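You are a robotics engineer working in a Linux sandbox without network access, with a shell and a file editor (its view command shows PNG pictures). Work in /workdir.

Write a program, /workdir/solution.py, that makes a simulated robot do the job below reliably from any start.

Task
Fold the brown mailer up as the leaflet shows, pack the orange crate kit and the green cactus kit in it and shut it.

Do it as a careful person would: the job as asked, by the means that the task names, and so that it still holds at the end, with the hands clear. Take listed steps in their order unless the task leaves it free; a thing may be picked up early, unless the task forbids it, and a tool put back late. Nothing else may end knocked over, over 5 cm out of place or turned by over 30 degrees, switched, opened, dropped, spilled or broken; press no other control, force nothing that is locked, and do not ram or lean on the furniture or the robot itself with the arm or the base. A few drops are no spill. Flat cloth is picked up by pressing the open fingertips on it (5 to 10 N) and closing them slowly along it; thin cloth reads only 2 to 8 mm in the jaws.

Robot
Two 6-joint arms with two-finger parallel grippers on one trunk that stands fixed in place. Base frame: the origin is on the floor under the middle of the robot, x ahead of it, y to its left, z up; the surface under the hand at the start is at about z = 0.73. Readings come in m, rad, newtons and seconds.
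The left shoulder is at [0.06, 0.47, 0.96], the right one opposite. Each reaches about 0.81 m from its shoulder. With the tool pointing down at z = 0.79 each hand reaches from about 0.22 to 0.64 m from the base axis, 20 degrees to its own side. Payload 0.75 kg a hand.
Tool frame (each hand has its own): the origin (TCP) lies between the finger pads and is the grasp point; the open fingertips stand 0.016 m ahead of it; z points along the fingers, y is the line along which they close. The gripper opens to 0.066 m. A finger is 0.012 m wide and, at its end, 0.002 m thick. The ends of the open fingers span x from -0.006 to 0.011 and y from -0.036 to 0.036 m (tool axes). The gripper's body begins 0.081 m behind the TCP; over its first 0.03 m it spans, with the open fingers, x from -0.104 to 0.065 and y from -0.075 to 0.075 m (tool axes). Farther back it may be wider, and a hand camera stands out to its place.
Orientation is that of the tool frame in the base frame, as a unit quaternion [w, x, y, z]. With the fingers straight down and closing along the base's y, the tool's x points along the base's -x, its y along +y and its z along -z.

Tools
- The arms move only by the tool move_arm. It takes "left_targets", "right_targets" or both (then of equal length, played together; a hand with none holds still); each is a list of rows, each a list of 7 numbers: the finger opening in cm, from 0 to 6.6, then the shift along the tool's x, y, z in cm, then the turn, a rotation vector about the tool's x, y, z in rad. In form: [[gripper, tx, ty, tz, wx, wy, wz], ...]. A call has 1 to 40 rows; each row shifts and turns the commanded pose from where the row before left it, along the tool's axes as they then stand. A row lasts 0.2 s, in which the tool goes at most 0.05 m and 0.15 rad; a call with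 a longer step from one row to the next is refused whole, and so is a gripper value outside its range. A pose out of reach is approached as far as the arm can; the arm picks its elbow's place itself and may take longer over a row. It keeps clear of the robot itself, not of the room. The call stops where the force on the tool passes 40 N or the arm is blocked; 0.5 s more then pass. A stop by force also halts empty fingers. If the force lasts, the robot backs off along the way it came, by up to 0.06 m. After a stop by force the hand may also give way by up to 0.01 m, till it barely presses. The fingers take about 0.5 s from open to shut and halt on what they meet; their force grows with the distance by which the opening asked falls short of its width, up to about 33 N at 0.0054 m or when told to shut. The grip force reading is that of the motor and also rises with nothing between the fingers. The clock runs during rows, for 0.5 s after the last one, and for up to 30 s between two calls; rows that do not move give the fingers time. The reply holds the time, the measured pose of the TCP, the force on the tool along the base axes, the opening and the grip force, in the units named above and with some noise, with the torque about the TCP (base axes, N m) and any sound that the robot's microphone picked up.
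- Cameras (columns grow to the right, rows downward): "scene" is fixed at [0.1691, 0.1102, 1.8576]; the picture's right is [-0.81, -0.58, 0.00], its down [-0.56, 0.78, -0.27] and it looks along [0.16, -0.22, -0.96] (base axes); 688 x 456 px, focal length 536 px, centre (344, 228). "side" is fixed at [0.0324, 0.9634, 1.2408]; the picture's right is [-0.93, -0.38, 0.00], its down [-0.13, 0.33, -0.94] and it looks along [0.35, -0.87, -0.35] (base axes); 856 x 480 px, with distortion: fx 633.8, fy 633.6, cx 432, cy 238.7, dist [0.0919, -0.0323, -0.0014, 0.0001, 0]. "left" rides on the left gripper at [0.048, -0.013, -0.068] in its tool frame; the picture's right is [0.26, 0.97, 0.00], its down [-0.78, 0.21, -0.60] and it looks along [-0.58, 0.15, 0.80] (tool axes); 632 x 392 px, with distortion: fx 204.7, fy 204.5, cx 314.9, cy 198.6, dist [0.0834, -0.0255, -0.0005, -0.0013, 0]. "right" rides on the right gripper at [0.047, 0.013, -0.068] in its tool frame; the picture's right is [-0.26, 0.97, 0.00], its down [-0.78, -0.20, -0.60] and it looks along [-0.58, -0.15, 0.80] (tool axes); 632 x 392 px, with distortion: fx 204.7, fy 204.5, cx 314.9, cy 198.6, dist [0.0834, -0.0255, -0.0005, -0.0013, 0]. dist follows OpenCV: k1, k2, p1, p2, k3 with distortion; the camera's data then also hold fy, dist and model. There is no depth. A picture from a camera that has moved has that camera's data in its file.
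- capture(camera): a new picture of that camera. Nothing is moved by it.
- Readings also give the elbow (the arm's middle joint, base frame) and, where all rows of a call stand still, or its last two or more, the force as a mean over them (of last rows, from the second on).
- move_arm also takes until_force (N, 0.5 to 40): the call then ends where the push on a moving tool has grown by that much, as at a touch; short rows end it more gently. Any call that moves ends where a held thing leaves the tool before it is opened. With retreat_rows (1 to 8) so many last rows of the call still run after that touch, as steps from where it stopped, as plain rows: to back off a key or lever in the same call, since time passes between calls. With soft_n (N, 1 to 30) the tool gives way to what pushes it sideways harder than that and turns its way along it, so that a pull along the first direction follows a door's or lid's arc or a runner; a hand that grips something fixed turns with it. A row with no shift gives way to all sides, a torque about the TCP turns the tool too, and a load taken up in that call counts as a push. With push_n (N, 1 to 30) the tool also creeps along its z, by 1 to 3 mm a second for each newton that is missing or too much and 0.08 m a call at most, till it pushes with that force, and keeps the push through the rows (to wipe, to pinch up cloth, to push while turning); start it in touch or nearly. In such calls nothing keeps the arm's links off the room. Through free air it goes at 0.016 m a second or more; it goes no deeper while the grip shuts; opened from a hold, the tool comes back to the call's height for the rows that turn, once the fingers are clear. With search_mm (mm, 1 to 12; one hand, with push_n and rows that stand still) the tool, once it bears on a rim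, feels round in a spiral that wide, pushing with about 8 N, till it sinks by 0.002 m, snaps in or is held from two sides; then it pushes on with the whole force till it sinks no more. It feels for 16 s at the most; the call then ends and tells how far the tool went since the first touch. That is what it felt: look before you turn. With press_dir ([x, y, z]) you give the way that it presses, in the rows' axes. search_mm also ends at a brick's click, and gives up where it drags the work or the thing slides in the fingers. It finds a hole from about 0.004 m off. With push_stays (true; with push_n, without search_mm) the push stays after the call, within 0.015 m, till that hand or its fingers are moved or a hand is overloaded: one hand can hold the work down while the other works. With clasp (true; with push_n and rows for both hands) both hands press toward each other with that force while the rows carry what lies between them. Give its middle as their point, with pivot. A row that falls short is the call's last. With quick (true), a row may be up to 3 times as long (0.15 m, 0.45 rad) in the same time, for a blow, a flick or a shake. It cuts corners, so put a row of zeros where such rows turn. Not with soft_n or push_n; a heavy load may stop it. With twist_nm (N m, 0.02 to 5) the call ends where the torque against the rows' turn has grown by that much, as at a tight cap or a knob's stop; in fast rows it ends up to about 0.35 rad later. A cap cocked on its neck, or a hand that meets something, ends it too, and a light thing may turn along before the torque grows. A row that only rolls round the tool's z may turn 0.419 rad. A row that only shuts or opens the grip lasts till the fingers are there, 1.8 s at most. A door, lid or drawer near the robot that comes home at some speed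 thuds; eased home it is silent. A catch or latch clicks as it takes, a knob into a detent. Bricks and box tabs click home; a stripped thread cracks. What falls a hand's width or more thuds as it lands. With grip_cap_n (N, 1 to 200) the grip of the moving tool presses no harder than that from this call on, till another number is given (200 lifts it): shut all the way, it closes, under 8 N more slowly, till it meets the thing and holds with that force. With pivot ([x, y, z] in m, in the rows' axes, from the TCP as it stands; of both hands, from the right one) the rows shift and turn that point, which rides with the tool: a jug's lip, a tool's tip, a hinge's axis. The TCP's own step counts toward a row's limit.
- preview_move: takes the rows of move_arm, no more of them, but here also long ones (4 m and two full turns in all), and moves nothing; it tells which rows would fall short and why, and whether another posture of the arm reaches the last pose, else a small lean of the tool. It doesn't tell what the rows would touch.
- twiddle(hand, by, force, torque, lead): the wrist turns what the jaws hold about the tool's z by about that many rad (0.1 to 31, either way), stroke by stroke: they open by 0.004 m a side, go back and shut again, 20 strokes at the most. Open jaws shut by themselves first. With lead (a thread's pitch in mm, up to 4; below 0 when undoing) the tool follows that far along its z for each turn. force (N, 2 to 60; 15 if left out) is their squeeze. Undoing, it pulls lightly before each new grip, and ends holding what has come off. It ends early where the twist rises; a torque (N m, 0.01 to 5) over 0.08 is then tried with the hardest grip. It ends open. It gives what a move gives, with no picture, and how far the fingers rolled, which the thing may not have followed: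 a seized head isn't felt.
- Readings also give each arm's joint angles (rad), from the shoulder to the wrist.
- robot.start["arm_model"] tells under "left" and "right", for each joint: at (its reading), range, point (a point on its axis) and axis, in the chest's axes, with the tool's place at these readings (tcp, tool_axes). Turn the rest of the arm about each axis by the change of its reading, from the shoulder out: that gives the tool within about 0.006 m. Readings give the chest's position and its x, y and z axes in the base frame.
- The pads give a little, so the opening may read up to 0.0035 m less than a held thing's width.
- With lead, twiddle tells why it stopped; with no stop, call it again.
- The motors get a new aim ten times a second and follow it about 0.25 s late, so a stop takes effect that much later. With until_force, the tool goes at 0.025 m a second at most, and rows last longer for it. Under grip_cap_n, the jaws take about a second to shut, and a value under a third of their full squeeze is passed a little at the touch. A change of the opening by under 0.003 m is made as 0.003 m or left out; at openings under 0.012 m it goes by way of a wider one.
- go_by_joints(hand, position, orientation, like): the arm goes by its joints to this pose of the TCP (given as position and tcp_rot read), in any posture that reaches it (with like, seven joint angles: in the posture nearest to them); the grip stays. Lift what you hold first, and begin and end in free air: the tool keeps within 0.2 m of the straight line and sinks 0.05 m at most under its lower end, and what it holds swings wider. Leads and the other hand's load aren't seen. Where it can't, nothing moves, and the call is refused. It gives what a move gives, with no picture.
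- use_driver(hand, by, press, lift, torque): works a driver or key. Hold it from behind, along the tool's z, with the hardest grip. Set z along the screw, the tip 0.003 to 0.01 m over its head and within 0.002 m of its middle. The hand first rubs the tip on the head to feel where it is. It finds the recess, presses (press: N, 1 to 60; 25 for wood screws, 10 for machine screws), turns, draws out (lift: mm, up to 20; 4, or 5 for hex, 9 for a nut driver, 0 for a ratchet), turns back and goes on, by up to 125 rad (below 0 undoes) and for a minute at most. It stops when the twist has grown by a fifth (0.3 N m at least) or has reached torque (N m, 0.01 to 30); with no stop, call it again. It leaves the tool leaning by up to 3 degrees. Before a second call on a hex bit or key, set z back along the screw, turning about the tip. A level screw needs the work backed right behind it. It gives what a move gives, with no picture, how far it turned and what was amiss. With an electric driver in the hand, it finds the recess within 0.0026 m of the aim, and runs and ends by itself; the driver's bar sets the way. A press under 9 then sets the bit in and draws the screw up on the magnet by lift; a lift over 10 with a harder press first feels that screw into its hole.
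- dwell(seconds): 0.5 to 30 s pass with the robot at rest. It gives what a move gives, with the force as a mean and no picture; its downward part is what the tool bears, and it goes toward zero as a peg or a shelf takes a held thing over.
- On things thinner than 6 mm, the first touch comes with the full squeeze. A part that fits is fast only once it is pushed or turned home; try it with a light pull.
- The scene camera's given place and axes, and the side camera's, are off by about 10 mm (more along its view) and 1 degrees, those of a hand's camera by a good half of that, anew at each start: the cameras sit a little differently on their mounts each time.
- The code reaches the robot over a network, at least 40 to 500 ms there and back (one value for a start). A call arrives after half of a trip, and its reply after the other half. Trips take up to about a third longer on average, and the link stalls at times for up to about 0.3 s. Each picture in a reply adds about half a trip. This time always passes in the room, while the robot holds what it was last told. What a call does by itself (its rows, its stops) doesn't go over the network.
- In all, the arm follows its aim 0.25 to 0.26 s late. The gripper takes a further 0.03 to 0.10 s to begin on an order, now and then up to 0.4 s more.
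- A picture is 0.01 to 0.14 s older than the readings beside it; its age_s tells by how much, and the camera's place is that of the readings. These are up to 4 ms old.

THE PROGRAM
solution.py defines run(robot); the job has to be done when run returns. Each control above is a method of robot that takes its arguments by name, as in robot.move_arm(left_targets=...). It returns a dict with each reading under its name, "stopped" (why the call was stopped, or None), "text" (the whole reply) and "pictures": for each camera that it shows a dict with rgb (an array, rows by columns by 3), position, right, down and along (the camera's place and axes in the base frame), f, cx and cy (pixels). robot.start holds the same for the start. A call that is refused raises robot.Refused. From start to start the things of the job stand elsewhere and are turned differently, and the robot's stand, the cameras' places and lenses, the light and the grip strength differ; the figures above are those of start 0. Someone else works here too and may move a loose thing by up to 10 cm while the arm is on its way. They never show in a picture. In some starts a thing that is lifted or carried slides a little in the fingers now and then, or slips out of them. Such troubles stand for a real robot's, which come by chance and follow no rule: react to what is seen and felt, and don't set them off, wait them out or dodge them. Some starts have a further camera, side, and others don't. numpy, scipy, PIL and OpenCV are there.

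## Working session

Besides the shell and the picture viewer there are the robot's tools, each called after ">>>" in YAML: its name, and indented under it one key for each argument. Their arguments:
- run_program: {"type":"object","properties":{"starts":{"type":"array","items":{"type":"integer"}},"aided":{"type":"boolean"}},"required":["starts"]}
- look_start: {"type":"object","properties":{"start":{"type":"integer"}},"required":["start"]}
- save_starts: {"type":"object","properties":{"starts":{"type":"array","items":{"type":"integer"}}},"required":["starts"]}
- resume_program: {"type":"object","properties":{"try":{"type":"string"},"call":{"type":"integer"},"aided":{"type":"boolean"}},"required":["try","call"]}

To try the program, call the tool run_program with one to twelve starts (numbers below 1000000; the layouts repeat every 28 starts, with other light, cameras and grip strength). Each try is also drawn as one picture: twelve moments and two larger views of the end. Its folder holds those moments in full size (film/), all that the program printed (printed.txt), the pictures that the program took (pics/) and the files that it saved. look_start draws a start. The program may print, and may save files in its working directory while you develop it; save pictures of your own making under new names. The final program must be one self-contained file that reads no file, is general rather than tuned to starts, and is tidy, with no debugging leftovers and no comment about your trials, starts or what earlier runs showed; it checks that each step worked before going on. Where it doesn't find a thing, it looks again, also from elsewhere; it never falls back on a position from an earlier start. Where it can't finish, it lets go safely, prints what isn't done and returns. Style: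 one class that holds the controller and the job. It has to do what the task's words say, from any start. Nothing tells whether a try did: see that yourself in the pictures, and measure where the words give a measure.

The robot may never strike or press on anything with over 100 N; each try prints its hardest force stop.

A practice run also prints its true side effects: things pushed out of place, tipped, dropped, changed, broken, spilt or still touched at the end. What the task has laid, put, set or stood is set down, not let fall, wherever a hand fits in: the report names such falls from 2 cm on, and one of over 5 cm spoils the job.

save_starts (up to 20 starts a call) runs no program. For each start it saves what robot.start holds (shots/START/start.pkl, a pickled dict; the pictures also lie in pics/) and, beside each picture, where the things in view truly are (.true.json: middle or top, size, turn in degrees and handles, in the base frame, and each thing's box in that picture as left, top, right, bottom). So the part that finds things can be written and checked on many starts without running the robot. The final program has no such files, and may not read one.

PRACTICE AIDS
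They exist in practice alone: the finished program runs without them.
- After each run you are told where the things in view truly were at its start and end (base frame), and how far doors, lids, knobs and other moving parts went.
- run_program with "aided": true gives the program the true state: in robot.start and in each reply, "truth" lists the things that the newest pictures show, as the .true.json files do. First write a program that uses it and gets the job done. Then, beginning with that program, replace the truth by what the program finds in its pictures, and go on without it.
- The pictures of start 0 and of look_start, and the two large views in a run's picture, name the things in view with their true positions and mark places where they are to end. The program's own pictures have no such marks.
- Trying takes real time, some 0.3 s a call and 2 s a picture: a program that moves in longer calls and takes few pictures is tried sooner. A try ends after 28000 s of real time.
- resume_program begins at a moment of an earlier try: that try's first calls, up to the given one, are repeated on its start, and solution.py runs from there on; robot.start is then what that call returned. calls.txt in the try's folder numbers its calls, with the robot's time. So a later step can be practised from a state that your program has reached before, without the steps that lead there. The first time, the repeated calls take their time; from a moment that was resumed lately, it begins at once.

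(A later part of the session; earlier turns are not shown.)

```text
truly, at the end (base frame, m): brown mailer middle [0.363, -0.011, 0.731], turned -92.0 degrees; orange crate kit middle [0.369, -0.041, 0.741], turned -3.0 degrees; brown mailer inside top [0.367, -0.011, 0.733], turned -92.0 degrees; green cactus kit middle [0.371, 0.019, 0.742], turned -3.0 degrees; brown mailer right wall top middle [0.359, -0.096, 0.795], turned to 81.8 degrees (shut 90.0, open 0.0); brown mailer left wall top middle [0.366, 0.074, 0.795], turned to 80.6 degrees (shut 90.0, open 0.0); brown mailer right outer wall middle [0.359, -0.099, 0.763], turned to 89.6 degrees (shut 90.0, open 0.0); brown mailer right lid wing middle [0.36, -0.087, 0.769], turned to 90.9 degrees (shut 90.0, open 0.0); brown mailer right inner wall middle [0.359, -0.092, 0.764], turned to 97.5 degrees (shut 90.0, open 0.0); brown mailer right back ear middle [0.39, -0.097, 0.761], turned to 89.5 degrees (shut 90.0, open 0.0); brown mailer left outer wall middle [0.366, 0.078, 0.763], turned to 89.6 degrees (shut 90.0, open 0.0); brown mailer right front ear middle [0.327, -0.094, 0.762], turned to 89.5 degrees (shut 90.0, open 0.0); brown mailer left lid wing middle [0.367, 0.066, 0.769], turned to 91.0 degrees (shut 90.0, open 0.0); brown mailer left inner wall middle [0.366, 0.071, 0.765], turned to 98.7 degrees (shut 90.0, open 0.0); brown mailer left front ear middle [0.334, 0.076, 0.762], turned to 89.5 degrees (shut 90.0, open 0.0); brown mailer left back ear middle [0.397, 0.073, 0.761], turned to 89.5 degrees (shut 90.0, open 0.0)
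truly, parts that move: brown mailer left inner wall turns from 90 (shut) to 0 (open) degrees: 0 at the start, -0.1 to 105.4 on the way, 98.7 at the end; brown mailer left wall top turns from 90 (shut) to 0 (open) degrees: 0 at the start, -0.4 to 98 on the way, 80.6 at the end; brown mailer left outer wall turns from 90 (shut) to 0 (open) degrees: -0 at the start, -0.1 to 90.4 on the way, 89.6 at the end; brown mailer right back ear turns from 90 (shut) to 0 (open) degrees: 0 at the start, -0.7 to 164.8 on the way, 89.5 at the end; brown mailer right lid wing turns from 90 (shut) to 0 (open) degrees: 0 at the start, -3.2 to 172 on the way, 90.9 at the end; brown mailer left front ear turns from 90 (shut) to 0 (open) degrees: -0 at the start, -78.2 to 165.9 on the way, 89.5 at the end; brown mailer right outer wall turns from 90 (shut) to 0 (open) degrees: -0 at the start, -0.1 to 90.5 on the way, 89.6 at the end; brown mailer right wall top turns from 90 (shut) to 0 (open) degrees: 0 at the start, -1.1 to 99 on the way, 81.8 at the end
A try to move the kits aside did not work: the jaws missed the orange kit.
A try to fold the left side wall did not work: the side wall does not close.
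A try to fold the left side wall did not work: the mailer is not to be seen.

start 321: the program ran to its end; ended at 1039 s after 679 calls; force stops 0; side effects: none; picture: runs/117_start321/film.png
truly, at the start (base frame, m): brown mailer middle [0.377, -0.148, 0.731], turned 179.0 degrees; orange crate kit middle [0.529, 0.063, 0.738], turned -59.0 degrees; brown mailer inside top [0.377, -0.152, 0.733], turned 179.0 degrees; green cactus kit middle [0.393, 0.061, 0.739], turned 162.0 degrees; brown mailer back wall middle [0.375, -0.236, 0.731], turned to -0.0 degrees (shut 90.0, open 0.0); brown mailer right back ear middle [0.266, -0.232, 0.731], turned to 0.0 degrees (shut 90.0, open 0.0); brown mailer front wall middle [0.38, -0.06, 0.731], turned to 0.0 degrees (shut 90.0, open 0.0); brown mailer lid middle [0.373, -0.322, 0.731], turned to -0.0 degrees (shut 90.0, open 0.0); brown mailer right front ear middle [0.27, -0.059, 0.731], turned to -0.0 degrees (shut 90.0, open 0.0); brown mailer right outer wall middle [0.257, -0.145, 0.731], turned to -0.0 degrees (shut 90.0, open 0.0); brown mailer left back ear middle [0.485, -0.237, 0.731], turned to 0.0 degrees (shut 90.0, open 0.0); brown mailer right lid wing middle [0.273, -0.32, 0.731], turned to 0.0 degrees (shut 90.0, open 0.0); brown mailer left outer wall middle [0.497, -0.151, 0.731], turned to -0.0 degrees (shut 90.0, open 0.0); pink-potted cactus middle [0.43, 0.265, 0.753], turned -81.0 degrees; brown mailer right wall top middle [0.223, -0.144, 0.731], turned to 0.0 degrees (shut 90.0, open 0.0); brown mailer left lid wing middle [0.474, -0.325, 0.731], turned to 0.0 degrees (shut 90.0, open 0.0)
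truly, at the end (base frame, m): brown mailer middle [0.372, -0.019, 0.731], turned -91.0 degrees; orange crate kit middle [0.379, -0.051, 0.741], turned -1.0 degrees; brown mailer inside top [0.376, -0.019, 0.733], turned -91.0 degrees; green cactus kit middle [0.378, 0.01, 0.742], turned -1.0 degrees; brown mailer right wall top middle [0.371, -0.104, 0.795], turned to 81.9 degrees (shut 90.0, open 0.0); brown mailer left wall top middle [0.373, 0.066, 0.795], turned to 80.5 degrees (shut 90.0, open 0.0); brown mailer right outer wall middle [0.371, -0.107, 0.763], turned to 89.6 degrees (shut 90.0, open 0.0); brown mailer left outer wall middle [0.373, 0.07, 0.763], turned to 89.6 degrees (shut 90.0, open 0.0); brown mailer right lid wing middle [0.372, -0.095, 0.769], turned to 91.3 degrees (shut 90.0, open 0.0); brown mailer right inner wall middle [0.371, -0.1, 0.764], turned to 97.4 degrees (shut 90.0, open 0.0); brown mailer left inner wall middle [0.373, 0.062, 0.765], turned to 98.8 degrees (shut 90.0, open 0.0); brown mailer left lid wing middle [0.374, 0.057, 0.769], turned to 92.0 degrees (shut 90.0, open 0.0); brown mailer right back ear middle [0.402, -0.104, 0.761], turned to 89.5 degrees (shut 90.0, open 0.0); brown mailer left front ear middle [0.341, 0.067, 0.762], turned to 89.5 degrees (shut 90.0, open 0.0); brown mailer right front ear middle [0.339, -0.104, 0.762], turned to 89.5 degrees (shut 90.0, open 0.0); brown mailer left back ear middle [0.404, 0.066, 0.761], turned to 89.5 degrees (shut 90.0, open 0.0)
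truly, parts that move: brown mailer back wall turns from 90 (shut) to 0 (open) degrees: -0 at the start, -0.1 to 134.9 on the way, 91.2 at the end; brown mailer right back ear turns from 90 (shut) to 0 (open) degrees: 0 at the start, -1.2 to 163.3 on the way, 89.5 at the end; brown mailer front wall turns from 90 (shut) to 0 (open) degrees: 0 at the start, 0 to 160 on the way, 89.2 at the end; brown mailer lid turns from 90 (shut) to 0 (open) degrees: -0 at the start, -15.2 to 91.2 on the way, 91.2 at the end; brown mailer right front ear turns from 90 (shut) to 0 (open) degrees: -0 at the start, -74.3 to 165.7 on the way, 89.5 at the end; brown mailer right outer wall turns from 90 (shut) to 0 (open) degrees: -0 at the start, -0 to 90.4 on the way, 89.6 at the end; brown mailer left back ear turns from 90 (shut) to 0 (open) degrees: 0 at the start, -1.2 to 162.5 on the way, 89.5 at the end; brown mailer right lid wing turns from 90 (shut) to 0 (open) degrees: 0 at the start, -2.6 to 172 on the way, 91.3 at the end

start 322: the program ran to its end; ended at 1190 s after 652 calls; force stops 0; side effects: none; picture: runs/117_start322/film.png
truly, at the start (base frame, m): brown mailer middle [0.399, -0.195, 0.731], turned -116.0 degrees; orange crate kit middle [0.599, 0.053, 0.738], turned 100.0 degrees; brown mailer inside top [0.403, -0.197, 0.733], turned -116.0 degrees; green cactus kit middle [0.348, 0.043, 0.739], turned -19.0 degrees; brown mailer right back ear middle [0.428, -0.332, 0.731], turned to 0.0 degrees (shut 90.0, open 0.0); brown mailer right outer wall middle [0.346, -0.303, 0.731], turned to -0.0 degrees (shut 90.0, open 0.0); brown mailer right wall top middle [0.331, -0.334, 0.731], turned to 0.0 degrees (shut 90.0, open 0.0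); brown mailer right inner wall middle [0.316, -0.365, 0.731], turned to 0.0 degrees (shut 90.0, open 0.0); brown mailer right lid wing middle [0.512, -0.362, 0.731], turned to 0.0 degrees (shut 90.0, open 0.0); brown mailer back wall middle [0.478, -0.234, 0.731], turned to -0.0 degrees (shut 90.0, open 0.0); brown mailer right front ear middle [0.273, -0.255, 0.731], turned to -0.0 degrees (shut 90.0, open 0.0); brown mailer lid middle [0.556, -0.272, 0.731], turned to -0.0 degrees (shut 90.0, open 0.0); brown mailer front wall middle [0.32, -0.156, 0.731], turned to 0.0 degrees (shut 90.0, open 0.0); brown mailer left front ear middle [0.37, -0.058, 0.731], turned to -0.0 degrees (shut 90.0, open 0.0); brown mailer tuck flap middle [0.63, -0.308, 0.731], turned to -0.0 degrees (shut 90.0, open 0.0); pink-potted cactus middle [0.43, 0.165, 0.753], turned -81.0 degrees
truly, at the end (base frame, m): brown mailer middle [0.374, -0.023, 0.731], turned -91.0 degrees; orange crate kit middle [0.379, -0.053, 0.741], turned 0.0 degrees; brown mailer inside top [0.378, -0.023, 0.733], turned -91.0 degrees; green cactus kit middle [0.382, 0.007, 0.742], turned -1.0 degrees; brown mailer right wall top middle [0.373, -0.108, 0.795], turned to 81.5 degrees (shut 90.0, open 0.0); brown mailer left wall top middle [0.375, 0.063, 0.795], turned to 80.5 degrees (shut 90.0, open 0.0); pink-potted cactus middle [0.43, 0.17, 0.753], turned -76.0 degrees; brown mailer right outer wall middle [0.373, -0.111, 0.763], turned to 89.6 degrees (shut 90.0, open 0.0); brown mailer left outer wall middle [0.375, 0.066, 0.763], turned to 89.6 degrees (shut 90.0, open 0.0); brown mailer right lid wing middle [0.374, -0.1, 0.769], turned to 89.4 degrees (shut 90.0, open 0.0); brown mailer right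 inner wall middle [0.373, -0.104, 0.765], turned to 97.8 degrees (shut 90.0, open 0.0); brown mailer left lid wing middle [0.376, 0.054, 0.769], turned to 90.8 degrees (shut 90.0, open 0.0); red-potted cactus middle [0.43, 0.225, 0.745], turned -90.0 degrees; brown mailer left inner wall middle [0.375, 0.059, 0.765], turned to 98.8 degrees (shut 90.0, open 0.0); brown mailer right back ear middle [0.404, -0.108, 0.761], turned to 89.5 degrees (shut 90.0, open 0.0); brown mailer left front ear middle [0.343, 0.063, 0.762], turned to 89.5 degrees (shut 90.0, open 0.0)
truly, parts that move: brown mailer right back ear turns from 90 (shut) to 0 (open) degrees: 0 at the start, -1.4 to 164.5 on the way, 89.5 at the end; brown mailer right outer wall turns from 90 (shut) to 0 (open) degrees: -0 at the start, -0 to 90.4 on the way, 89.6 at the end; brown mailer right wall top turns from 90 (shut) to 0 (open) degrees: 0 at the start, -0.2 to 99.3 on the way, 81.5 at the end; brown mailer right inner wall turns from 90 (shut) to 0 (open) degrees: 0 at the start, -0.1 to 107 on the way, 97.8 at the end; brown mailer right lid wing turns from 90 (shut) to 0 (open) degrees: 0 at the start, -3 to 169.9 on the way, 89.4 at the end; brown mailer back wall turns from 90 (shut) to 0 (open) degrees: -0 at the start, -0.1 to 135.1 on the way, 91.2 at the end; brown mailer right front ear turns from 90 (shut) to 0 (open) degrees: -0 at the start, -75.5 to 167 on the way, 89.5 at the end; brown mailer lid turns from 90 (shut) to 0 (open) degrees: -0 at the start, -16.4 to 91.2 on the way, 91.2 at the end
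A try to lift the front wall did not work: its check failed.

start 324: the program ran to its end; ended at 1059 s after 685 calls; force stops 0; side effects: none; picture: runs/117_start324/film.png
truly, at the start (base frame, m): brown mailer middle [0.319, -0.103, 0.731], turned -125.0 degrees; orange crate kit middle [0.556, 0.156, 0.738], turned 56.0 degrees; brown mailer inside top [0.322, -0.106, 0.733], turned -125.0 degrees; green cactus kit middle [0.425, 0.191, 0.739], turned 96.0 degrees; brown mailer front wall middle [0.247, -0.053, 0.731], turned to 0.0 degrees (shut 90.0, open 0.0); plant shelf board middle [0.475, 0.674, 0.734], turned -89.0 degrees; brown mailer right front ear middle [0.185, -0.143, 0.731], turned to -0.0 degrees (shut 90.0, open 0.0); brown mailer left front ear middle [0.312, 0.037, 0.731], turned to -0.0 degrees (shut 90.0, open 0.0); brown mailer right outer wall middle [0.25, -0.201, 0.731], turned to -0.0 degrees (shut 90.0, open 0.0); brown mailer left outer wall middle [0.388, -0.005, 0.731], turned to -0.0 degrees (shut 90.0, open 0.0); brown mailer back wall middle [0.391, -0.154, 0.731], turned to -0.0 degrees (shut 90.0, open 0.0); brown mailer right wall top middle [0.23, -0.23, 0.731], turned to 0.0 degrees (shut 90.0, open 0.0); plant shelf board middle [0.536, 0.674, 0.734], turned -91.0 degrees; brown mailer left wall top middle [0.408, 0.023, 0.731], turned to 0.0 degrees (shut 90.0, open 0.0); brown mailer right back ear middle [0.327, -0.243, 0.731], turned to 0.0 degrees (shut 90.0, open 0.0); brown mailer left back ear middle [0.453, -0.063, 0.731], turned to 0.0 degrees (shut 90.0, open 0.0)
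truly, at the end (base frame, m): brown mailer middle [0.367, -0.02, 0.731], turned -90.0 degrees; orange crate kit middle [0.372, -0.05, 0.741], turned 180.0 degrees; brown mailer inside top [0.371, -0.02, 0.733], turned -90.0 degrees; green cactus kit middle [0.371, 0.009, 0.742], turned -1.0 degrees; brown mailer right wall top middle [0.368, -0.105, 0.795], turned to 82.4 degrees (shut 90.0, open 0.0); brown mailer left wall top middle [0.366, 0.065, 0.795], turned to 80.4 degrees (shut 90.0, open 0.0); brown mailer right outer wall middle [0.368, -0.108, 0.763], turned to 89.6 degrees (shut 90.0, open 0.0); brown mailer left outer wall middle [0.366, 0.069, 0.763], turned to 89.6 degrees (shut 90.0, open 0.0); brown mailer right lid wing middle [0.368, -0.096, 0.769], turned to 91.8 degrees (shut 90.0, open 0.0); brown mailer right inner wall middle [0.368, -0.101, 0.764], turned to 96.9 degrees (shut 90.0, open 0.0); brown mailer left lid wing middle [0.367, 0.057, 0.769], turned to 90.6 degrees (shut 90.0, open 0.0); brown mailer right front ear middle [0.336, -0.105, 0.762], turned to 89.5 degrees (shut 90.0, open 0.0); brown mailer left inner wall middle [0.366, 0.062, 0.765], turned to 98.9 degrees (shut 90.0, open 0.0); brown mailer right back ear middle [0.398, -0.105, 0.761], turned to 89.5 degrees (shut 90.0, open 0.0); brown mailer left front ear middle [0.334, 0.065, 0.762], turned to 89.5 degrees (shut 90.0, open 0.0); brown mailer left back ear middle [0.397, 0.066, 0.761], turned to 89.5 degrees (shut 90.0, open 0.0)
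truly, parts that move: brown mailer front wall turns from 90 (shut) to 0 (open) degrees: 0 at the start, 0 to 160.5 on the way, 89.2 at the end; brown mailer right front ear turns from 90 (shut) to 0 (open) degrees: -0 at the start, -75.9 to 160.9 on the way, 89.5 at the end; brown mailer left front ear turns from 90 (shut) to 0 (open) degrees: -0 at the start, -75.9 to 171.4 on the way, 89.5 at the end; brown mailer right outer wall turns from 90 (shut) to 0 (open) degrees: -0 at the start, -0 to 90.4 on the way, 89.6 at the end; brown mailer left outer wall turns from 90 (shut) to 0 (open) degrees: -0 at the start, -0 to 90.4 on the way, 89.6 at the end; brown mailer back wall turns from 90 (shut) to 0 (open) degrees: -0 at the start, -0.1 to 136.3 on the way, 91.2 at the end; brown mailer right wall top turns from 90 (shut) to 0 (open) degrees: 0 at the start, -0.5 to 99.3 on the way, 82.4 at the end; brown mailer left wall top turns from 90 (shut) to 0 (open) degrees: 0 at the start, -1 to 98.3 on the way, 80.4 at the end
A try to lift the front wall did not work: its check failed.

start 325: the program ran to its end; ended at 1192 s after 670 calls; force stops 0; side effects: none; picture: runs/117_start325/film.png
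truly, at the start (base frame, m): brown mailer middle [0.368, -0.149, 0.731], turned -28.0 degrees; orange crate kit middle [0.554, 0.209, 0.738], turned 18.0 degrees; brown mailer inside top [0.37, -0.145, 0.733], turned -28.0 degrees; green cactus kit middle [0.392, 0.241, 0.739], turned -148.0 degrees; pink-potted cactus middle [0.43, 0.315, 0.753], turned -81.0 degrees; brown mailer left lid wing middle [0.363, 0.053, 0.731], turned to 0.0 degrees (shut 90.0, open 0.0); blue-potted cactus middle [0.49, 0.315, 0.745], turned -63.0 degrees; brown mailer tuck flap middle [0.49, 0.078, 0.731], turned to -0.0 degrees (shut 90.0, open 0.0); red-potted cactus middle [0.43, 0.375, 0.745], turned -90.0 degrees; brown mailer front wall middle [0.326, -0.226, 0.731], turned to 0.0 degrees (shut 90.0, open 0.0); brown mailer left front ear middle [0.23, -0.172, 0.731], turned to -0.0 degrees (shut 90.0, open 0.0); yellow-potted cactus middle [0.49, 0.375, 0.747], turned -72.0 degrees; white-potted cactus middle [0.55, 0.315, 0.749], turned -45.0 degrees; brown mailer left outer wall middle [0.262, -0.092, 0.731], turned to -0.0 degrees (shut 90.0, open 0.0); brown mailer lid middle [0.451, 0.005, 0.731], turned to -0.0 degrees (shut 90.0, open 0.0); brown mailer left wall top middle [0.232, -0.075, 0.731], turned to 0.0 degrees (shut 90.0, open 0.0)
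truly, at the end (base frame, m): brown mailer middle [0.371, -0.012, 0.731], turned -94.0 degrees; orange crate kit middle [0.378, -0.046, 0.741], turned 180.0 degrees; brown mailer inside top [0.375, -0.012, 0.733], turned -94.0 degrees; green cactus kit middle [0.381, 0.018, 0.742], turned -5.0 degrees; brown mailer right wall top middle [0.365, -0.097, 0.795], turned to 81.8 degrees (shut 90.0, open 0.0); brown mailer left wall top middle [0.376, 0.073, 0.795], turned to 81.3 degrees (shut 90.0, open 0.0); brown mailer right outer wall middle [0.364, -0.1, 0.763], turned to 89.6 degrees (shut 90.0, open 0.0); brown mailer left outer wall middle [0.377, 0.077, 0.763], turned to 89.6 degrees (shut 90.0, open 0.0); brown mailer right lid wing middle [0.366, -0.088, 0.769], turned to 90.4 degrees (shut 90.0, open 0.0); brown mailer right inner wall middle [0.365, -0.093, 0.764], turned to 97.5 degrees (shut 90.0, open 0.0); brown mailer right back ear middle [0.395, -0.099, 0.761], turned to 89.5 degrees (shut 90.0, open 0.0); brown mailer left inner wall middle [0.376, 0.069, 0.765], turned to 98.0 degrees (shut 90.0, open 0.0); brown mailer left lid wing middle [0.377, 0.064, 0.769], turned to 92.7 degrees (shut 90.0, open 0.0); brown mailer left front ear middle [0.345, 0.075, 0.762], turned to 89.5 degrees (shut 90.0, open 0.0); brown mailer right front ear middle [0.333, -0.094, 0.762], turned to 89.5 degrees (shut 90.0, open 0.0); brown mailer left back ear middle [0.407, 0.071, 0.761], turned to 89.5 degrees (shut 90.0, open 0.0)
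truly, parts that move: brown mailer left lid wing turns from 90 (shut) to 0 (open) degrees: 0 at the start, -3.7 to 172 on the way, 92.7 at the end; brown mailer tuck flap turns from 90 (shut) to 0 (open) degrees: -0 at the start, -0 to 132 on the way, 88.4 at the end; brown mailer front wall turns from 90 (shut) to 0 (open) degrees: 0 at the start, 0 to 160.1 on the way, 89.2 at the end; brown mailer left front ear turns from 90 (shut) to 0 (open) degrees: -0 at the start, -74.6 to 166 on the way, 89.5 at the end; brown mailer left outer wall turns from 90 (shut) to 0 (open) degrees: -0 at the start, -0.1 to 90.4 on the way, 89.6 at the end; brown mailer lid turns from 90 (shut) to 0 (open) degrees: -0 at the start, -14 to 91.2 on the way, 91.2 at the end; brown mailer left wall top turns from 90 (shut) to 0 (open) degrees: 0 at the start, -0.3 to 98.2 on the way, 81.3 at the end; brown mailer right front ear turns from 90 (shut) to 0 (open) degrees: -0 at the start, -74.6 to 163.9 on the way, 89.5 at the end
A try to pack the orange kit did not work: the orange kit is not where it was.
```

```bash
cd /workdir && sed -n 1290,1350p solution.py && sed -n 700,760p solution.py && ls runs/117_start318/pics/*.png | head -40 | xargs -n1 basename | tr '\n' ' '
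```

```text
    def step_aside(self, *hands, place=ASIDE[0]):
        self.fly(gap=OPEN, rest=1, **{h: self.spot(h, place, 180, 85, 0, WORK) for h in hands})

    def find_mailer(self):
        """Searches the whole table for the flat blank."""
        for place in ASIDE:
            self.step_aside(*HANDS, place=place)
            for camera in ("scene", *HANDS):
                picture = self.capture(camera)
                self.state[PART["mailer"]] = self.find_blank(picture, True)
                self.doubt(0.03, 5)
                if self.measure_flat(picture) > ALIKE:
                    return True
        return False

    def viewpoints(self, hand):
        """The poses for calibrating a hand, as far over toward the blank as it gets with ease."""
        way = np.clip(apply(self.mailer(), mm(0, 55, 0)) - apply(WORK, mm(0, 55, 0)), mm(-20, -220, 0), mm(40, 40, 0))
        frames = [[shifted(self.spot(hand, *view, WORK), by) for view in VIEWS] for by in np.linspace(way, 0, 9)]
        return next((some for some in frames if all(self.at_ease(hand, frame) for frame in some)), frames[-1])

    def calibrate(self):
        """Learns how the arms and cameras differ from their readings, from views of the flat blank."""
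        pictures = [self.capture("scene")]
        for left, right in zip(*map(self.viewpoints, HANDS)):
            self.fly(gap=OPEN, rest=2, left=left, right=right)
            pictures += [self.capture(h) for h in HANDS]
        for hand in HANDS:
            self.measure_fingers([p for p in pictures if p["camera"] == hand])
        matched = []
        pictures.sort(key=lambda p: ("scene", "right", "left").index(p["camera"]))
        for again in (False, True):
            for picture in [p for p in pictures if "used" not in p]:
                guess = self.find_blank(picture, False) if again or picture["camera"] not in matched else None
                likeness = self.measure_flat(picture, guess)
                if likeness > ALIKE:
                    picture["used"] = True
                    matched.append(picture["camera"])
        return min(map(matched.count, HANDS)) >= 3

    def in_place(self):
        distance, angle = apart(self.mailer(), WORK)
        return distance < 0.015 and angle < rad(4)

    def place_blank(self):
        """Slides the flat blank to the middle with one hand, then turns it square under both."""
        for _ in range(12):
            if self.in_place():
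                return True
            yaw, hub = self.state[PART["mailer"]][2], apply(self.mailer(), mm(0, 55, 3))
            if apart(self.mailer(), centred(yaw, yaw))[0] > 0.04:
                hand = min(HANDS, key=lambda h: norm(hub - self.shoulder[h][:3, 3]))
                plans = [({hand: hub}, 0, share) for share in (1, 0.7, 0.4)]
            else:
                swing = np.clip(1.3 * wrap(rad(-90) - yaw), -rad(50), rad(50))
                plans = [({h: hub + np.r_[mm(-30, 20) - SIDE[h] * 0.072 * ray(90 - np.degrees(share * swing) / 2), 0]
                           for h in HANDS}, swing, share) for share in (1, 0.7, 0.4)]
            expect(any(self.press_blank(*plan) for plan in plans), "the blank is out of reach")
        return self.in_place()

    def press_blank(self, points, swing, share):
# --- The job --------------------------------------------------------------------------------------

# The gripper as blocks in the fingertips' frame (mm): two corners of each. A finger's y counts from its pad.
FINGER = [((-6, -1, 1), (6, 3, 0)), ((-29, -1, -72), (29, 32, -100))]
BLOCKS = [((-26, -77, -95), (24, 77, -135)), ((-116, -24, -98), (-20, 24, -168)), ((-50, -45, -130), (45, 45, -245))]
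CAMERA_BLOCK = ((25, -30, -66), (66, 30, -104))


WORK = pose([0.338, -0.045, TABLE], turn(2, -90))      # where the blank is folded: its lid away from the robot


# Poses from which a hand's camera looks at the flat blank: the fingertips' place (mm), azimuth, slope and roll.
VIEWS = [((120, 0, 170), 180, 90, 45), ((150, 40, 60), 180, 90, 0), ((130, 90, 70), 180, 85, -55),
         ((110, 30, 75), 205, 58, 50), ((140, 30, 60), 180, 85, 130), ((120, 30, 85), 95, 62, 40)]
# Where the hands wait so that the table shows from above.
ASIDE = [(400, -30, 200), (520, -90, 220), (190, -30, 260)]


def centred(yaw, present):
    """The flat blank, turned to a yaw, between the robot and the leaflet; farther from the mat while it is askew."""
    outline = np.vstack([corners(name) for name in PANELS]) @ rot([0, 0, yaw]).T
    middle = [0.421, WORK[1, 3] - 0.035 * min(abs(wrap(present - rad(-90))) / rad(12), 1), TABLE]
    return pose(middle - (outline.min(0) + outline.max(0)) * [0.5, 0.5, 0], rot([0, 0, yaw]))


# Where the kits wait: to the left of the blank, or, from the right hand, where the left one can take over.
PARKING = {"left": [(0.345, 0.29), (0.345, 0.41), (0.345, 0.47)], "right": [(0.36, 0.02), (0.35, 0.08), (0.42, -0.03)]}
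# Ways to take a kit: how the hand is tilted along it, how far toward its near end (mm), how skewed and how leaned.
PLAIN_WAYS = [(tilt, 0, 0, 0) for tilt in (13, -13, 25, -25)]
FAR_WAYS = sorted(product((-25, -31, -37, -43), (8, 16), (0, 9, -9, 17, -17), (0, 8, -8)),
                  key=lambda way: norm(np.divide(way, (20, 30, 18, 9))))


def kit_grasp(tilt, end, skew, lean):
    """The fingertips on a kit's long sides, in its frame: as they hold it, and as they come down around it."""
    point, tool = mm(0, end - 0.2 * tilt, 7), facing(90, 90 - tilt, 180)
    return pose(point, tool), pose(point, turn(2, skew) @ turn(1, lean) @ tool)


# Where the box stands for each job on it: within the arms' reach, between the table's right end and the mat.
WALLS_AT, PACKING_AT = (0.387, -0.072), (0.365, -0.015)
EARS_AT = {"left": (0.395, -0.112), "right": (0.395, -0.072)}
SIDE_AT = {"left": (0.385, -0.085), "right": (0.397, -0.028)}
# Pushing the lid over from behind. By the back wall's angle: the fingertip's radius, azimuth, slope and roll.
PUSH = np.array([(42, 104, 189, 14, 24), (60, 90, 196, 16, 22), (80, 72, 201, 22, 24), (100, 60, 202, 23, 24),
                 (120, 55, 205, 28, 24), (140, 52, 206, 33, 27), (170, 50, 207, 39, 28)], float)


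class Packer:
    """The controller of the two arms, and the job."""

    def __init__(self, robot):
        self.robot = robot
        self.heard = ""
        self.state = np.zeros(len(SPREAD))
        self.spread = np.diag(SPREAD ** 2)
        self.unsure = UNSURE
        self.fold = dict.fromkeys(PANELS, 0.0)      # each panel's angle on its crease
        self.last_seen = dict(self.fold)
        self.flat = set(NAMES[1:])                  # the creases that cannot have been bent yet
        self.touched = set()                        # the creases that the present step works on
000_left.png 000_right.png 000_scene.png 000_side.png 002_scene.png 003_scene.png 005_left.png 006_right.png 009_left.png 010_right.png 012_left.png 013_right.png 016_left.png 017_right.png 020_left.png 021_right.png 023_left.png 024_right.png 025_scene.png 027_left.png 028_right.png 031_left.png 032_right.png 034_left.png 035_right.png 038_left.png 039_right.png 042_left.png 043_right.png 045_left.png 046_right.png 047_scene.png 049_left.png 050_right.png 053_left.png 054_right.png 056_left.png 057_right.png 060_left.png 061_right.png 
```

View /workdir/runs/117_start318/film.png

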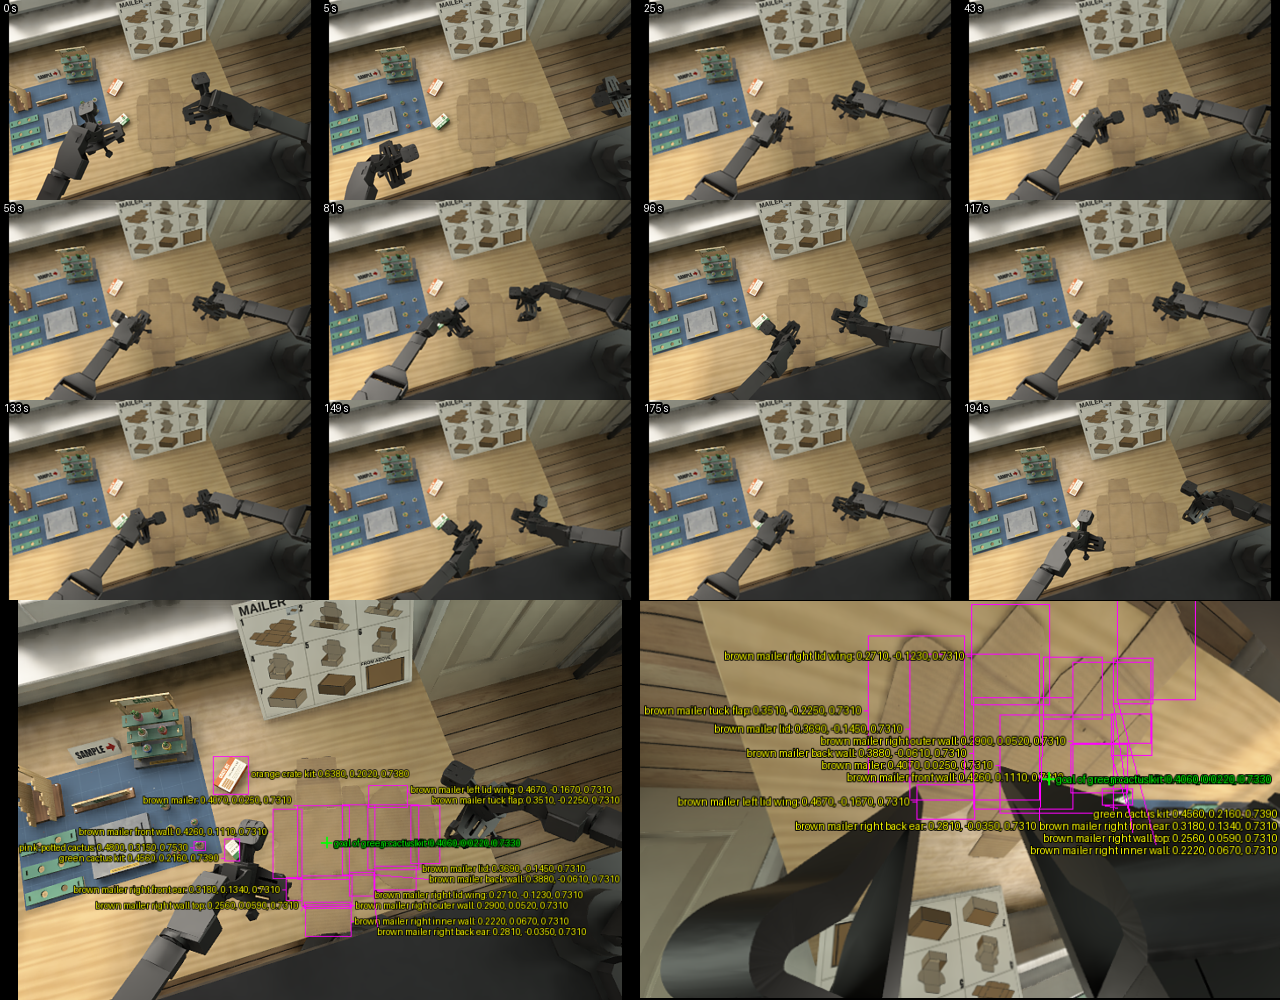

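View /workdir/runs/117_start314/film.png

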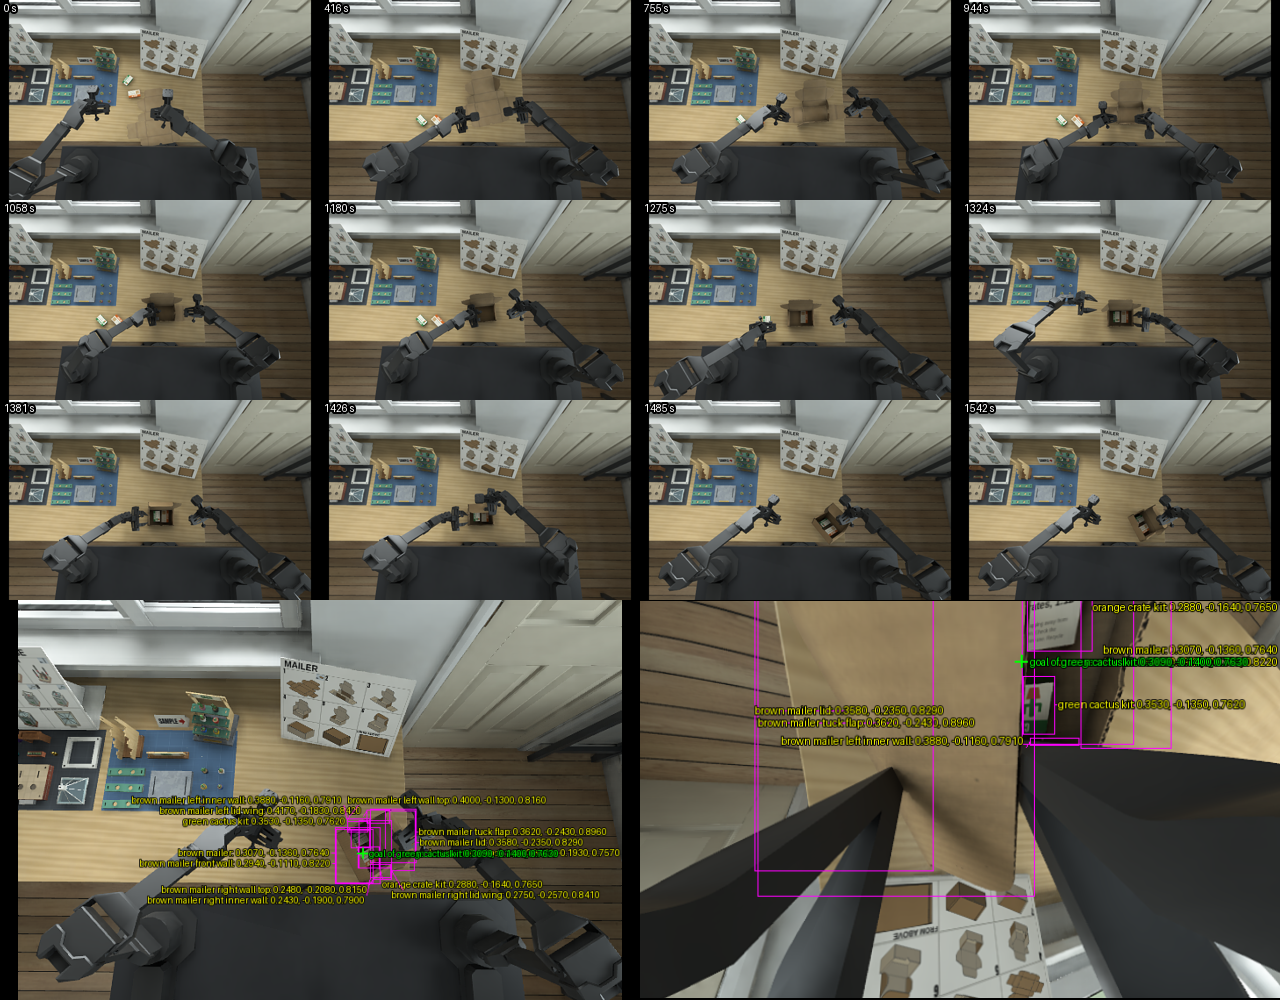

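>>> save_starts:
  starts: [318,314]

```text
shots/318: start.pkl, pics/000_scene.true.json, pics/000_right.true.json, pics/000_left.true.json, pics/000_side.true.json
shots/314: start.pkl, pics/000_scene.true.json, pics/000_right.true.json, pics/000_left.true.json, pics/000_side.true.json
```

```bash
cd /workdir && cat runs/117_start318/pics/005_left.json; echo; sed -n 760,796p solution.py; sed -n '/^# --- Seeing the flat blank/,/^# --- Seeing the mailer while/p' solution.py; grep -n "^SPREAD\|^ALIKE\|^PART" -A3 solution.py
```

```text
{"position": [0.3096, 0.1115, 0.9847], "right": [0.5092, 0.8606, 0.0083], "down": [0.6933, -0.4159, 0.5885], "along": [0.51, -0.2939, -0.8084], "f": 204.7, "cx": 314.9, "cy": 198.6, "fy": 204.5, "dist": [0.0834, -0.0255, -0.0005, -0.0013, 0], "model": "radial", "age_s": 0.041}
        self.touched = set()                        # the creases that the present step works on
        self.latched = set()                        # the sides whose tabs have clicked home
        self.on_rim = set()                         # the hand that steadies the box by a side wall
        self.kits = {}                              # where the kits were last seen
        self.held = None                            # the hand that holds a kit, the kit, and the grasp
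        self.tried = set()                          # the kits that were taken to the box
        self.setup_arms()

    # --- Moving the arms --------------------------------------------------------------------------

    def setup_arms(self):
        self.readings = self.robot.start
        model = self.readings["arm_model"]
        self.shoulder = {h: pose(np.add(self.readings["chest position"], model[h]["point"][1])) for h in HANDS}
        self.joints = {}
        self.trail = {h: np.array([STICK, -STICK]) for h in HANDS}    # behind the aim, either way
        self.way = {h: np.zeros(6) for h in HANDS}
        self.note(self.readings)
        self.aim = {h: self.read_tcp(h) for h in HANDS}
        self.goal = {h: (self.tip(h), OPEN, np.zeros(3)) for h in HANDS}
        self.planned = dict(self.joints)

    def note(self, reply):
        self.readings = reply
        for h in HANDS:
            read = np.delete(reply[h + "_joint angles"], 2) * [SIDE[h], 1, 1, SIDE[h], 1, SIDE[h]]
            self.joints[h] = inverse(inv(self.shoulder[h]) @ self.read_tcp(h) @ pose(FINGERTIP), read)

    def read_tcp(self, hand):
        w, x, y, z = self.readings[hand + "_tcp_rot"]
        return pose(self.readings[hand + "_position"], Rotation.from_quat([x, y, z, w]).as_matrix())

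    def tip(self, hand, joints=None, state=None):
        """Where the fingertips' middle truly is."""
        offset, stand, _ = (self.state if state is None else state)[PART[hand]].reshape(3, 6)
        joints = self.joints[hand] if joints is None else joints
        return self.shoulder[hand] @ nudge(stand) @ forward(joints + offset)[0]
# --- Seeing the flat blank ------------------------------------------------------------------------

# What the pictures have to tell: each arm's joint offsets, stand and camera mount,
# the scene camera's mount, and the mailer's x, y and yaw. With their spread at the start.
PART = {"left": slice(0, 18), "right": slice(18, 36), "scene": slice(36, 42), "mailer": slice(42, 45)}
ARM_SPREAD = [12, 6, 6, 40, 35, 40, 5, 5, 3, 4, 4, 1, 3.5, 3.5, 6, 7, 8, 5]
SPREAD = np.array(2 * ARM_SPREAD + [10, 10, 20, 15, 15, 15] + [1, 1, 1]) / 1000
ALIKE = 0.22        # from this likeness on, a picture is taken to show the flat blank


def given_pose(picture):
    u, _, v = np.linalg.svd(np.array([picture["right"], picture["down"], picture["along"]]).T)
    return pose(picture["position"], u @ v)


def pixels(picture, points):
    """Where points, given in the camera's frame, show in its picture."""
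    depth = np.maximum(points[..., 2], 1e-4)
    x, y = points[..., 0] / depth, points[..., 1] / depth
    if "dist" in picture:
        k1, k2, p1, p2, k3 = picture["dist"]
        r = np.minimum(x * x + y * y, 3.6)
        scale = 1 + r * (k1 + r * (k2 + r * k3))
        x, y = x * scale + 2 * p1 * x * y + p2 * (r + 2 * x * x), y * scale + p1 * (r + 2 * y * y) + 2 * p2 * x * y
    return np.stack([picture["cx"] - 0.5 + picture["f"] * x,
                     picture["cy"] - 0.5 + picture.get("fy", picture["f"]) * y], -1)


def sample(image, at):
    return cv2.remap(image, at.astype(np.float32), None, cv2.INTER_LINEAR, borderValue=0)


def features(rgb):
    """Pinkness, log brightness, and whether a pixel has the colour of card or wood."""
    red, green, blue = cv2.split(np.log(blur(rgb.astype(np.float32), 0.7) + 4))
    pink = red - green - 0.42 * (green - blue)
    warm = blur(red - blue, 1.5)
    brown = ((warm > 0.13) & (warm < 0.8) & (np.abs(blur(pink, 1.5)) < 0.12)).astype(np.uint8)
    square = np.ones((5, 5), np.uint8)
    brown = cv2.erode(cv2.morphologyEx(brown, cv2.MORPH_CLOSE, square), square)
    return np.dstack([pink, green, brown.astype(np.float32)])


def band(image, valid, sigma):
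    """Detail of about this size, from the valid cells only."""
    fine, coarse = (blur(image * valid, s) / (blur(valid, s) + 1e-3) for s in (sigma, 3.5 * sigma))
    return fine - coarse


def search_blank(picture, camera, yaws, centre, reach):
    """Best match of the flat blank on the table within reach of a place: its score, x, y and yaw."""
    step, half = 2 * CELL, 100
    span = np.arange(-half - int(reach / step), half + int(reach / step) + 1) * step
    table = np.dstack(np.meshgrid(centre[0] + span, centre[1] + span, TABLE + CARD))
    points = apply(inv(camera), table)
    top = sample(features(picture["rgb"]), pixels(picture, points))
    valid = ((top[..., 2] > 0.99) & (points[..., 2] > 0.02)).astype(np.float32)
    layers = []
    for channel, sigma, floor in ((0, 1.5, 0.003), (1, 1.0, 0.01)):
        detail = band(top[..., channel], valid, sigma) * valid
        layers.append(detail / np.sqrt(blur(detail ** 2, 8) / (blur(valid, 8) + 1e-3) + floor ** 2))
    models = [band(t, np.ones_like(t), s) for t, s in zip(TEMPLATE, (3, 2))]
    models[1] = np.clip(models[1], -0.04, 0.04)
    local = np.dstack(np.meshgrid(*2 * [np.arange(-half, half + 1) * step]))
    best = (-np.inf,)
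    for yaw in yaws:
        cells = ((local @ rot([0, 0, yaw])[:2, :2] - GRID[0, 0, :2]) / CELL).astype(np.float32)
        score = 0
        for layer, model in zip(layers, models):
            turned = sample(model, cells)
            score = score + cv2.matchTemplate(layer, turned / norm(turned), cv2.TM_CCORR)
        _, peak, _, (column, row) = cv2.minMaxLoc(score)
        best = max(best, (peak, centre[0] + span[column + half], centre[1] + span[row + half], yaw))
    return best


def fit_blank(picture, start, spread, scales):
    """Aligns the template with a picture, from the blank's pose `start` in the camera's frame.

    Returns the small move (in the blank's frame) that fits best, how well the picture tells it,
    and how alike the two then are.
    """
    seen, prior, move = features(picture["rgb"]), inv(spread), np.zeros(6)
    for sigma in scales:
        blank = start @ nudge(move)
        points = apply(blank, GRID)
        top = sample(seen, pixels(picture, points))
        valid = ((top[..., 2] > 0.99) & (points[..., 2] > 0.02)).astype(np.float32)
        eye = inv(blank)[:3, 3]
        rays = GRID - eye
        distance = norm(rays, axis=-1)
        coarseness = distance / picture["f"] * np.sqrt(distance / max(eye[2], 0.01)) / CELL
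        weight = valid * blur(valid, sigma) ** 2 / (1 + (coarseness / sigma) ** 2)
        information, pull, likeness = np.zeros((6, 6)), np.zeros(6), 0
        for channel, least_gain, least_slope in ((0, 0.012, 0.016), (1, 0.5, 0.0016)):
            found, model = band(top[..., channel], valid, sigma), band(TEMPLATE[channel], valid, sigma)
            dy, dx = np.gradient(model, CELL)
            edge = (weight > 0.02) & (np.hypot(dx, dy) > least_slope / sigma / CELL)
            if edge.sum() < 50:
                continue
            w, found, model, ray = weight[edge], found[edge], model[edge], rays[edge]
            gain = max(w @ (found * model) / (w @ model ** 2), least_gain)
            likeness += w @ (found * model) / np.sqrt((w @ model ** 2) * (w @ found ** 2)) / 2
            slope = gain * np.c_[dx[edge], dy[edge], -(dx[edge] * ray[:, 0] + dy[edge] * ray[:, 1]) / ray[:, 2]]
            jacobian = np.c_[slope, np.cross(GRID[edge], slope)]
            miss = found - gain * model
            noise = 2.25 * (w @ miss ** 2) / w.sum()
            w = w / (noise + miss ** 2) / (8 * sigma ** 2)
            information += jacobian.T @ (jacobian * w[:, None])
            pull -= jacobian.T @ (w * miss)
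        move += np.linalg.solve(information + prior, pull - prior @ move)
    return move, information, likeness


TIP_CORNERS = np.array([[x, y * OPEN / 2, 0] for y in (-1, 1) for x in (-0.0048, 0.0048)])


def find_tip_corners(picture, bright, tips):
    """Pixels of the open fingertips' corners; `tips` is their expected pose in the camera's frame."""
    found, zoom, half = [], 4, 45
    for corner in TIP_CORNERS:
        at = pixels(picture, apply(tips, corner * [0, 1, 1] + mm((0, 0, 0), (1, 0, 0), (0, 0, 1))))
        span = np.arange(-half * zoom, half * zoom) / zoom
        window = np.dstack(np.meshgrid(at[0, 0] + span, at[0, 1] + span)).astype(np.float32)
        patch = sample(bright, window)
        dark = (patch < np.mean(np.percentile(patch, [8, 75]))).astype(np.uint8)
        _, labels, sizes, _ = cv2.connectedComponentsWithStats(dark)
        finger = window[labels == 1 + np.argmax(sizes[1:, cv2.CC_STAT_AREA])]
        across, along = ((finger - at[0]) @ inv(at[1:] - at[0])).T
        found.append(finger[np.argmax(along + 0.6 * np.sign(corner[0]) * across)])
    return np.array(found)


# --- Seeing the mailer while it is folded ---------------------------------------------------------
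282:PART = {"left": slice(0, 18), "right": slice(18, 36), "scene": slice(36, 42), "mailer": slice(42, 45)}
283-ARM_SPREAD = [12, 6, 6, 40, 35, 40, 5, 5, 3, 4, 4, 1, 3.5, 3.5, 6, 7, 8, 5]
284:SPREAD = np.array(2 * ARM_SPREAD + [10, 10, 20, 15, 15, 15] + [1, 1, 1]) / 1000
285:ALIKE = 0.22        # from this likeness on, a picture is taken to show the flat blank
286-
287-
288-def given_pose(picture):
```

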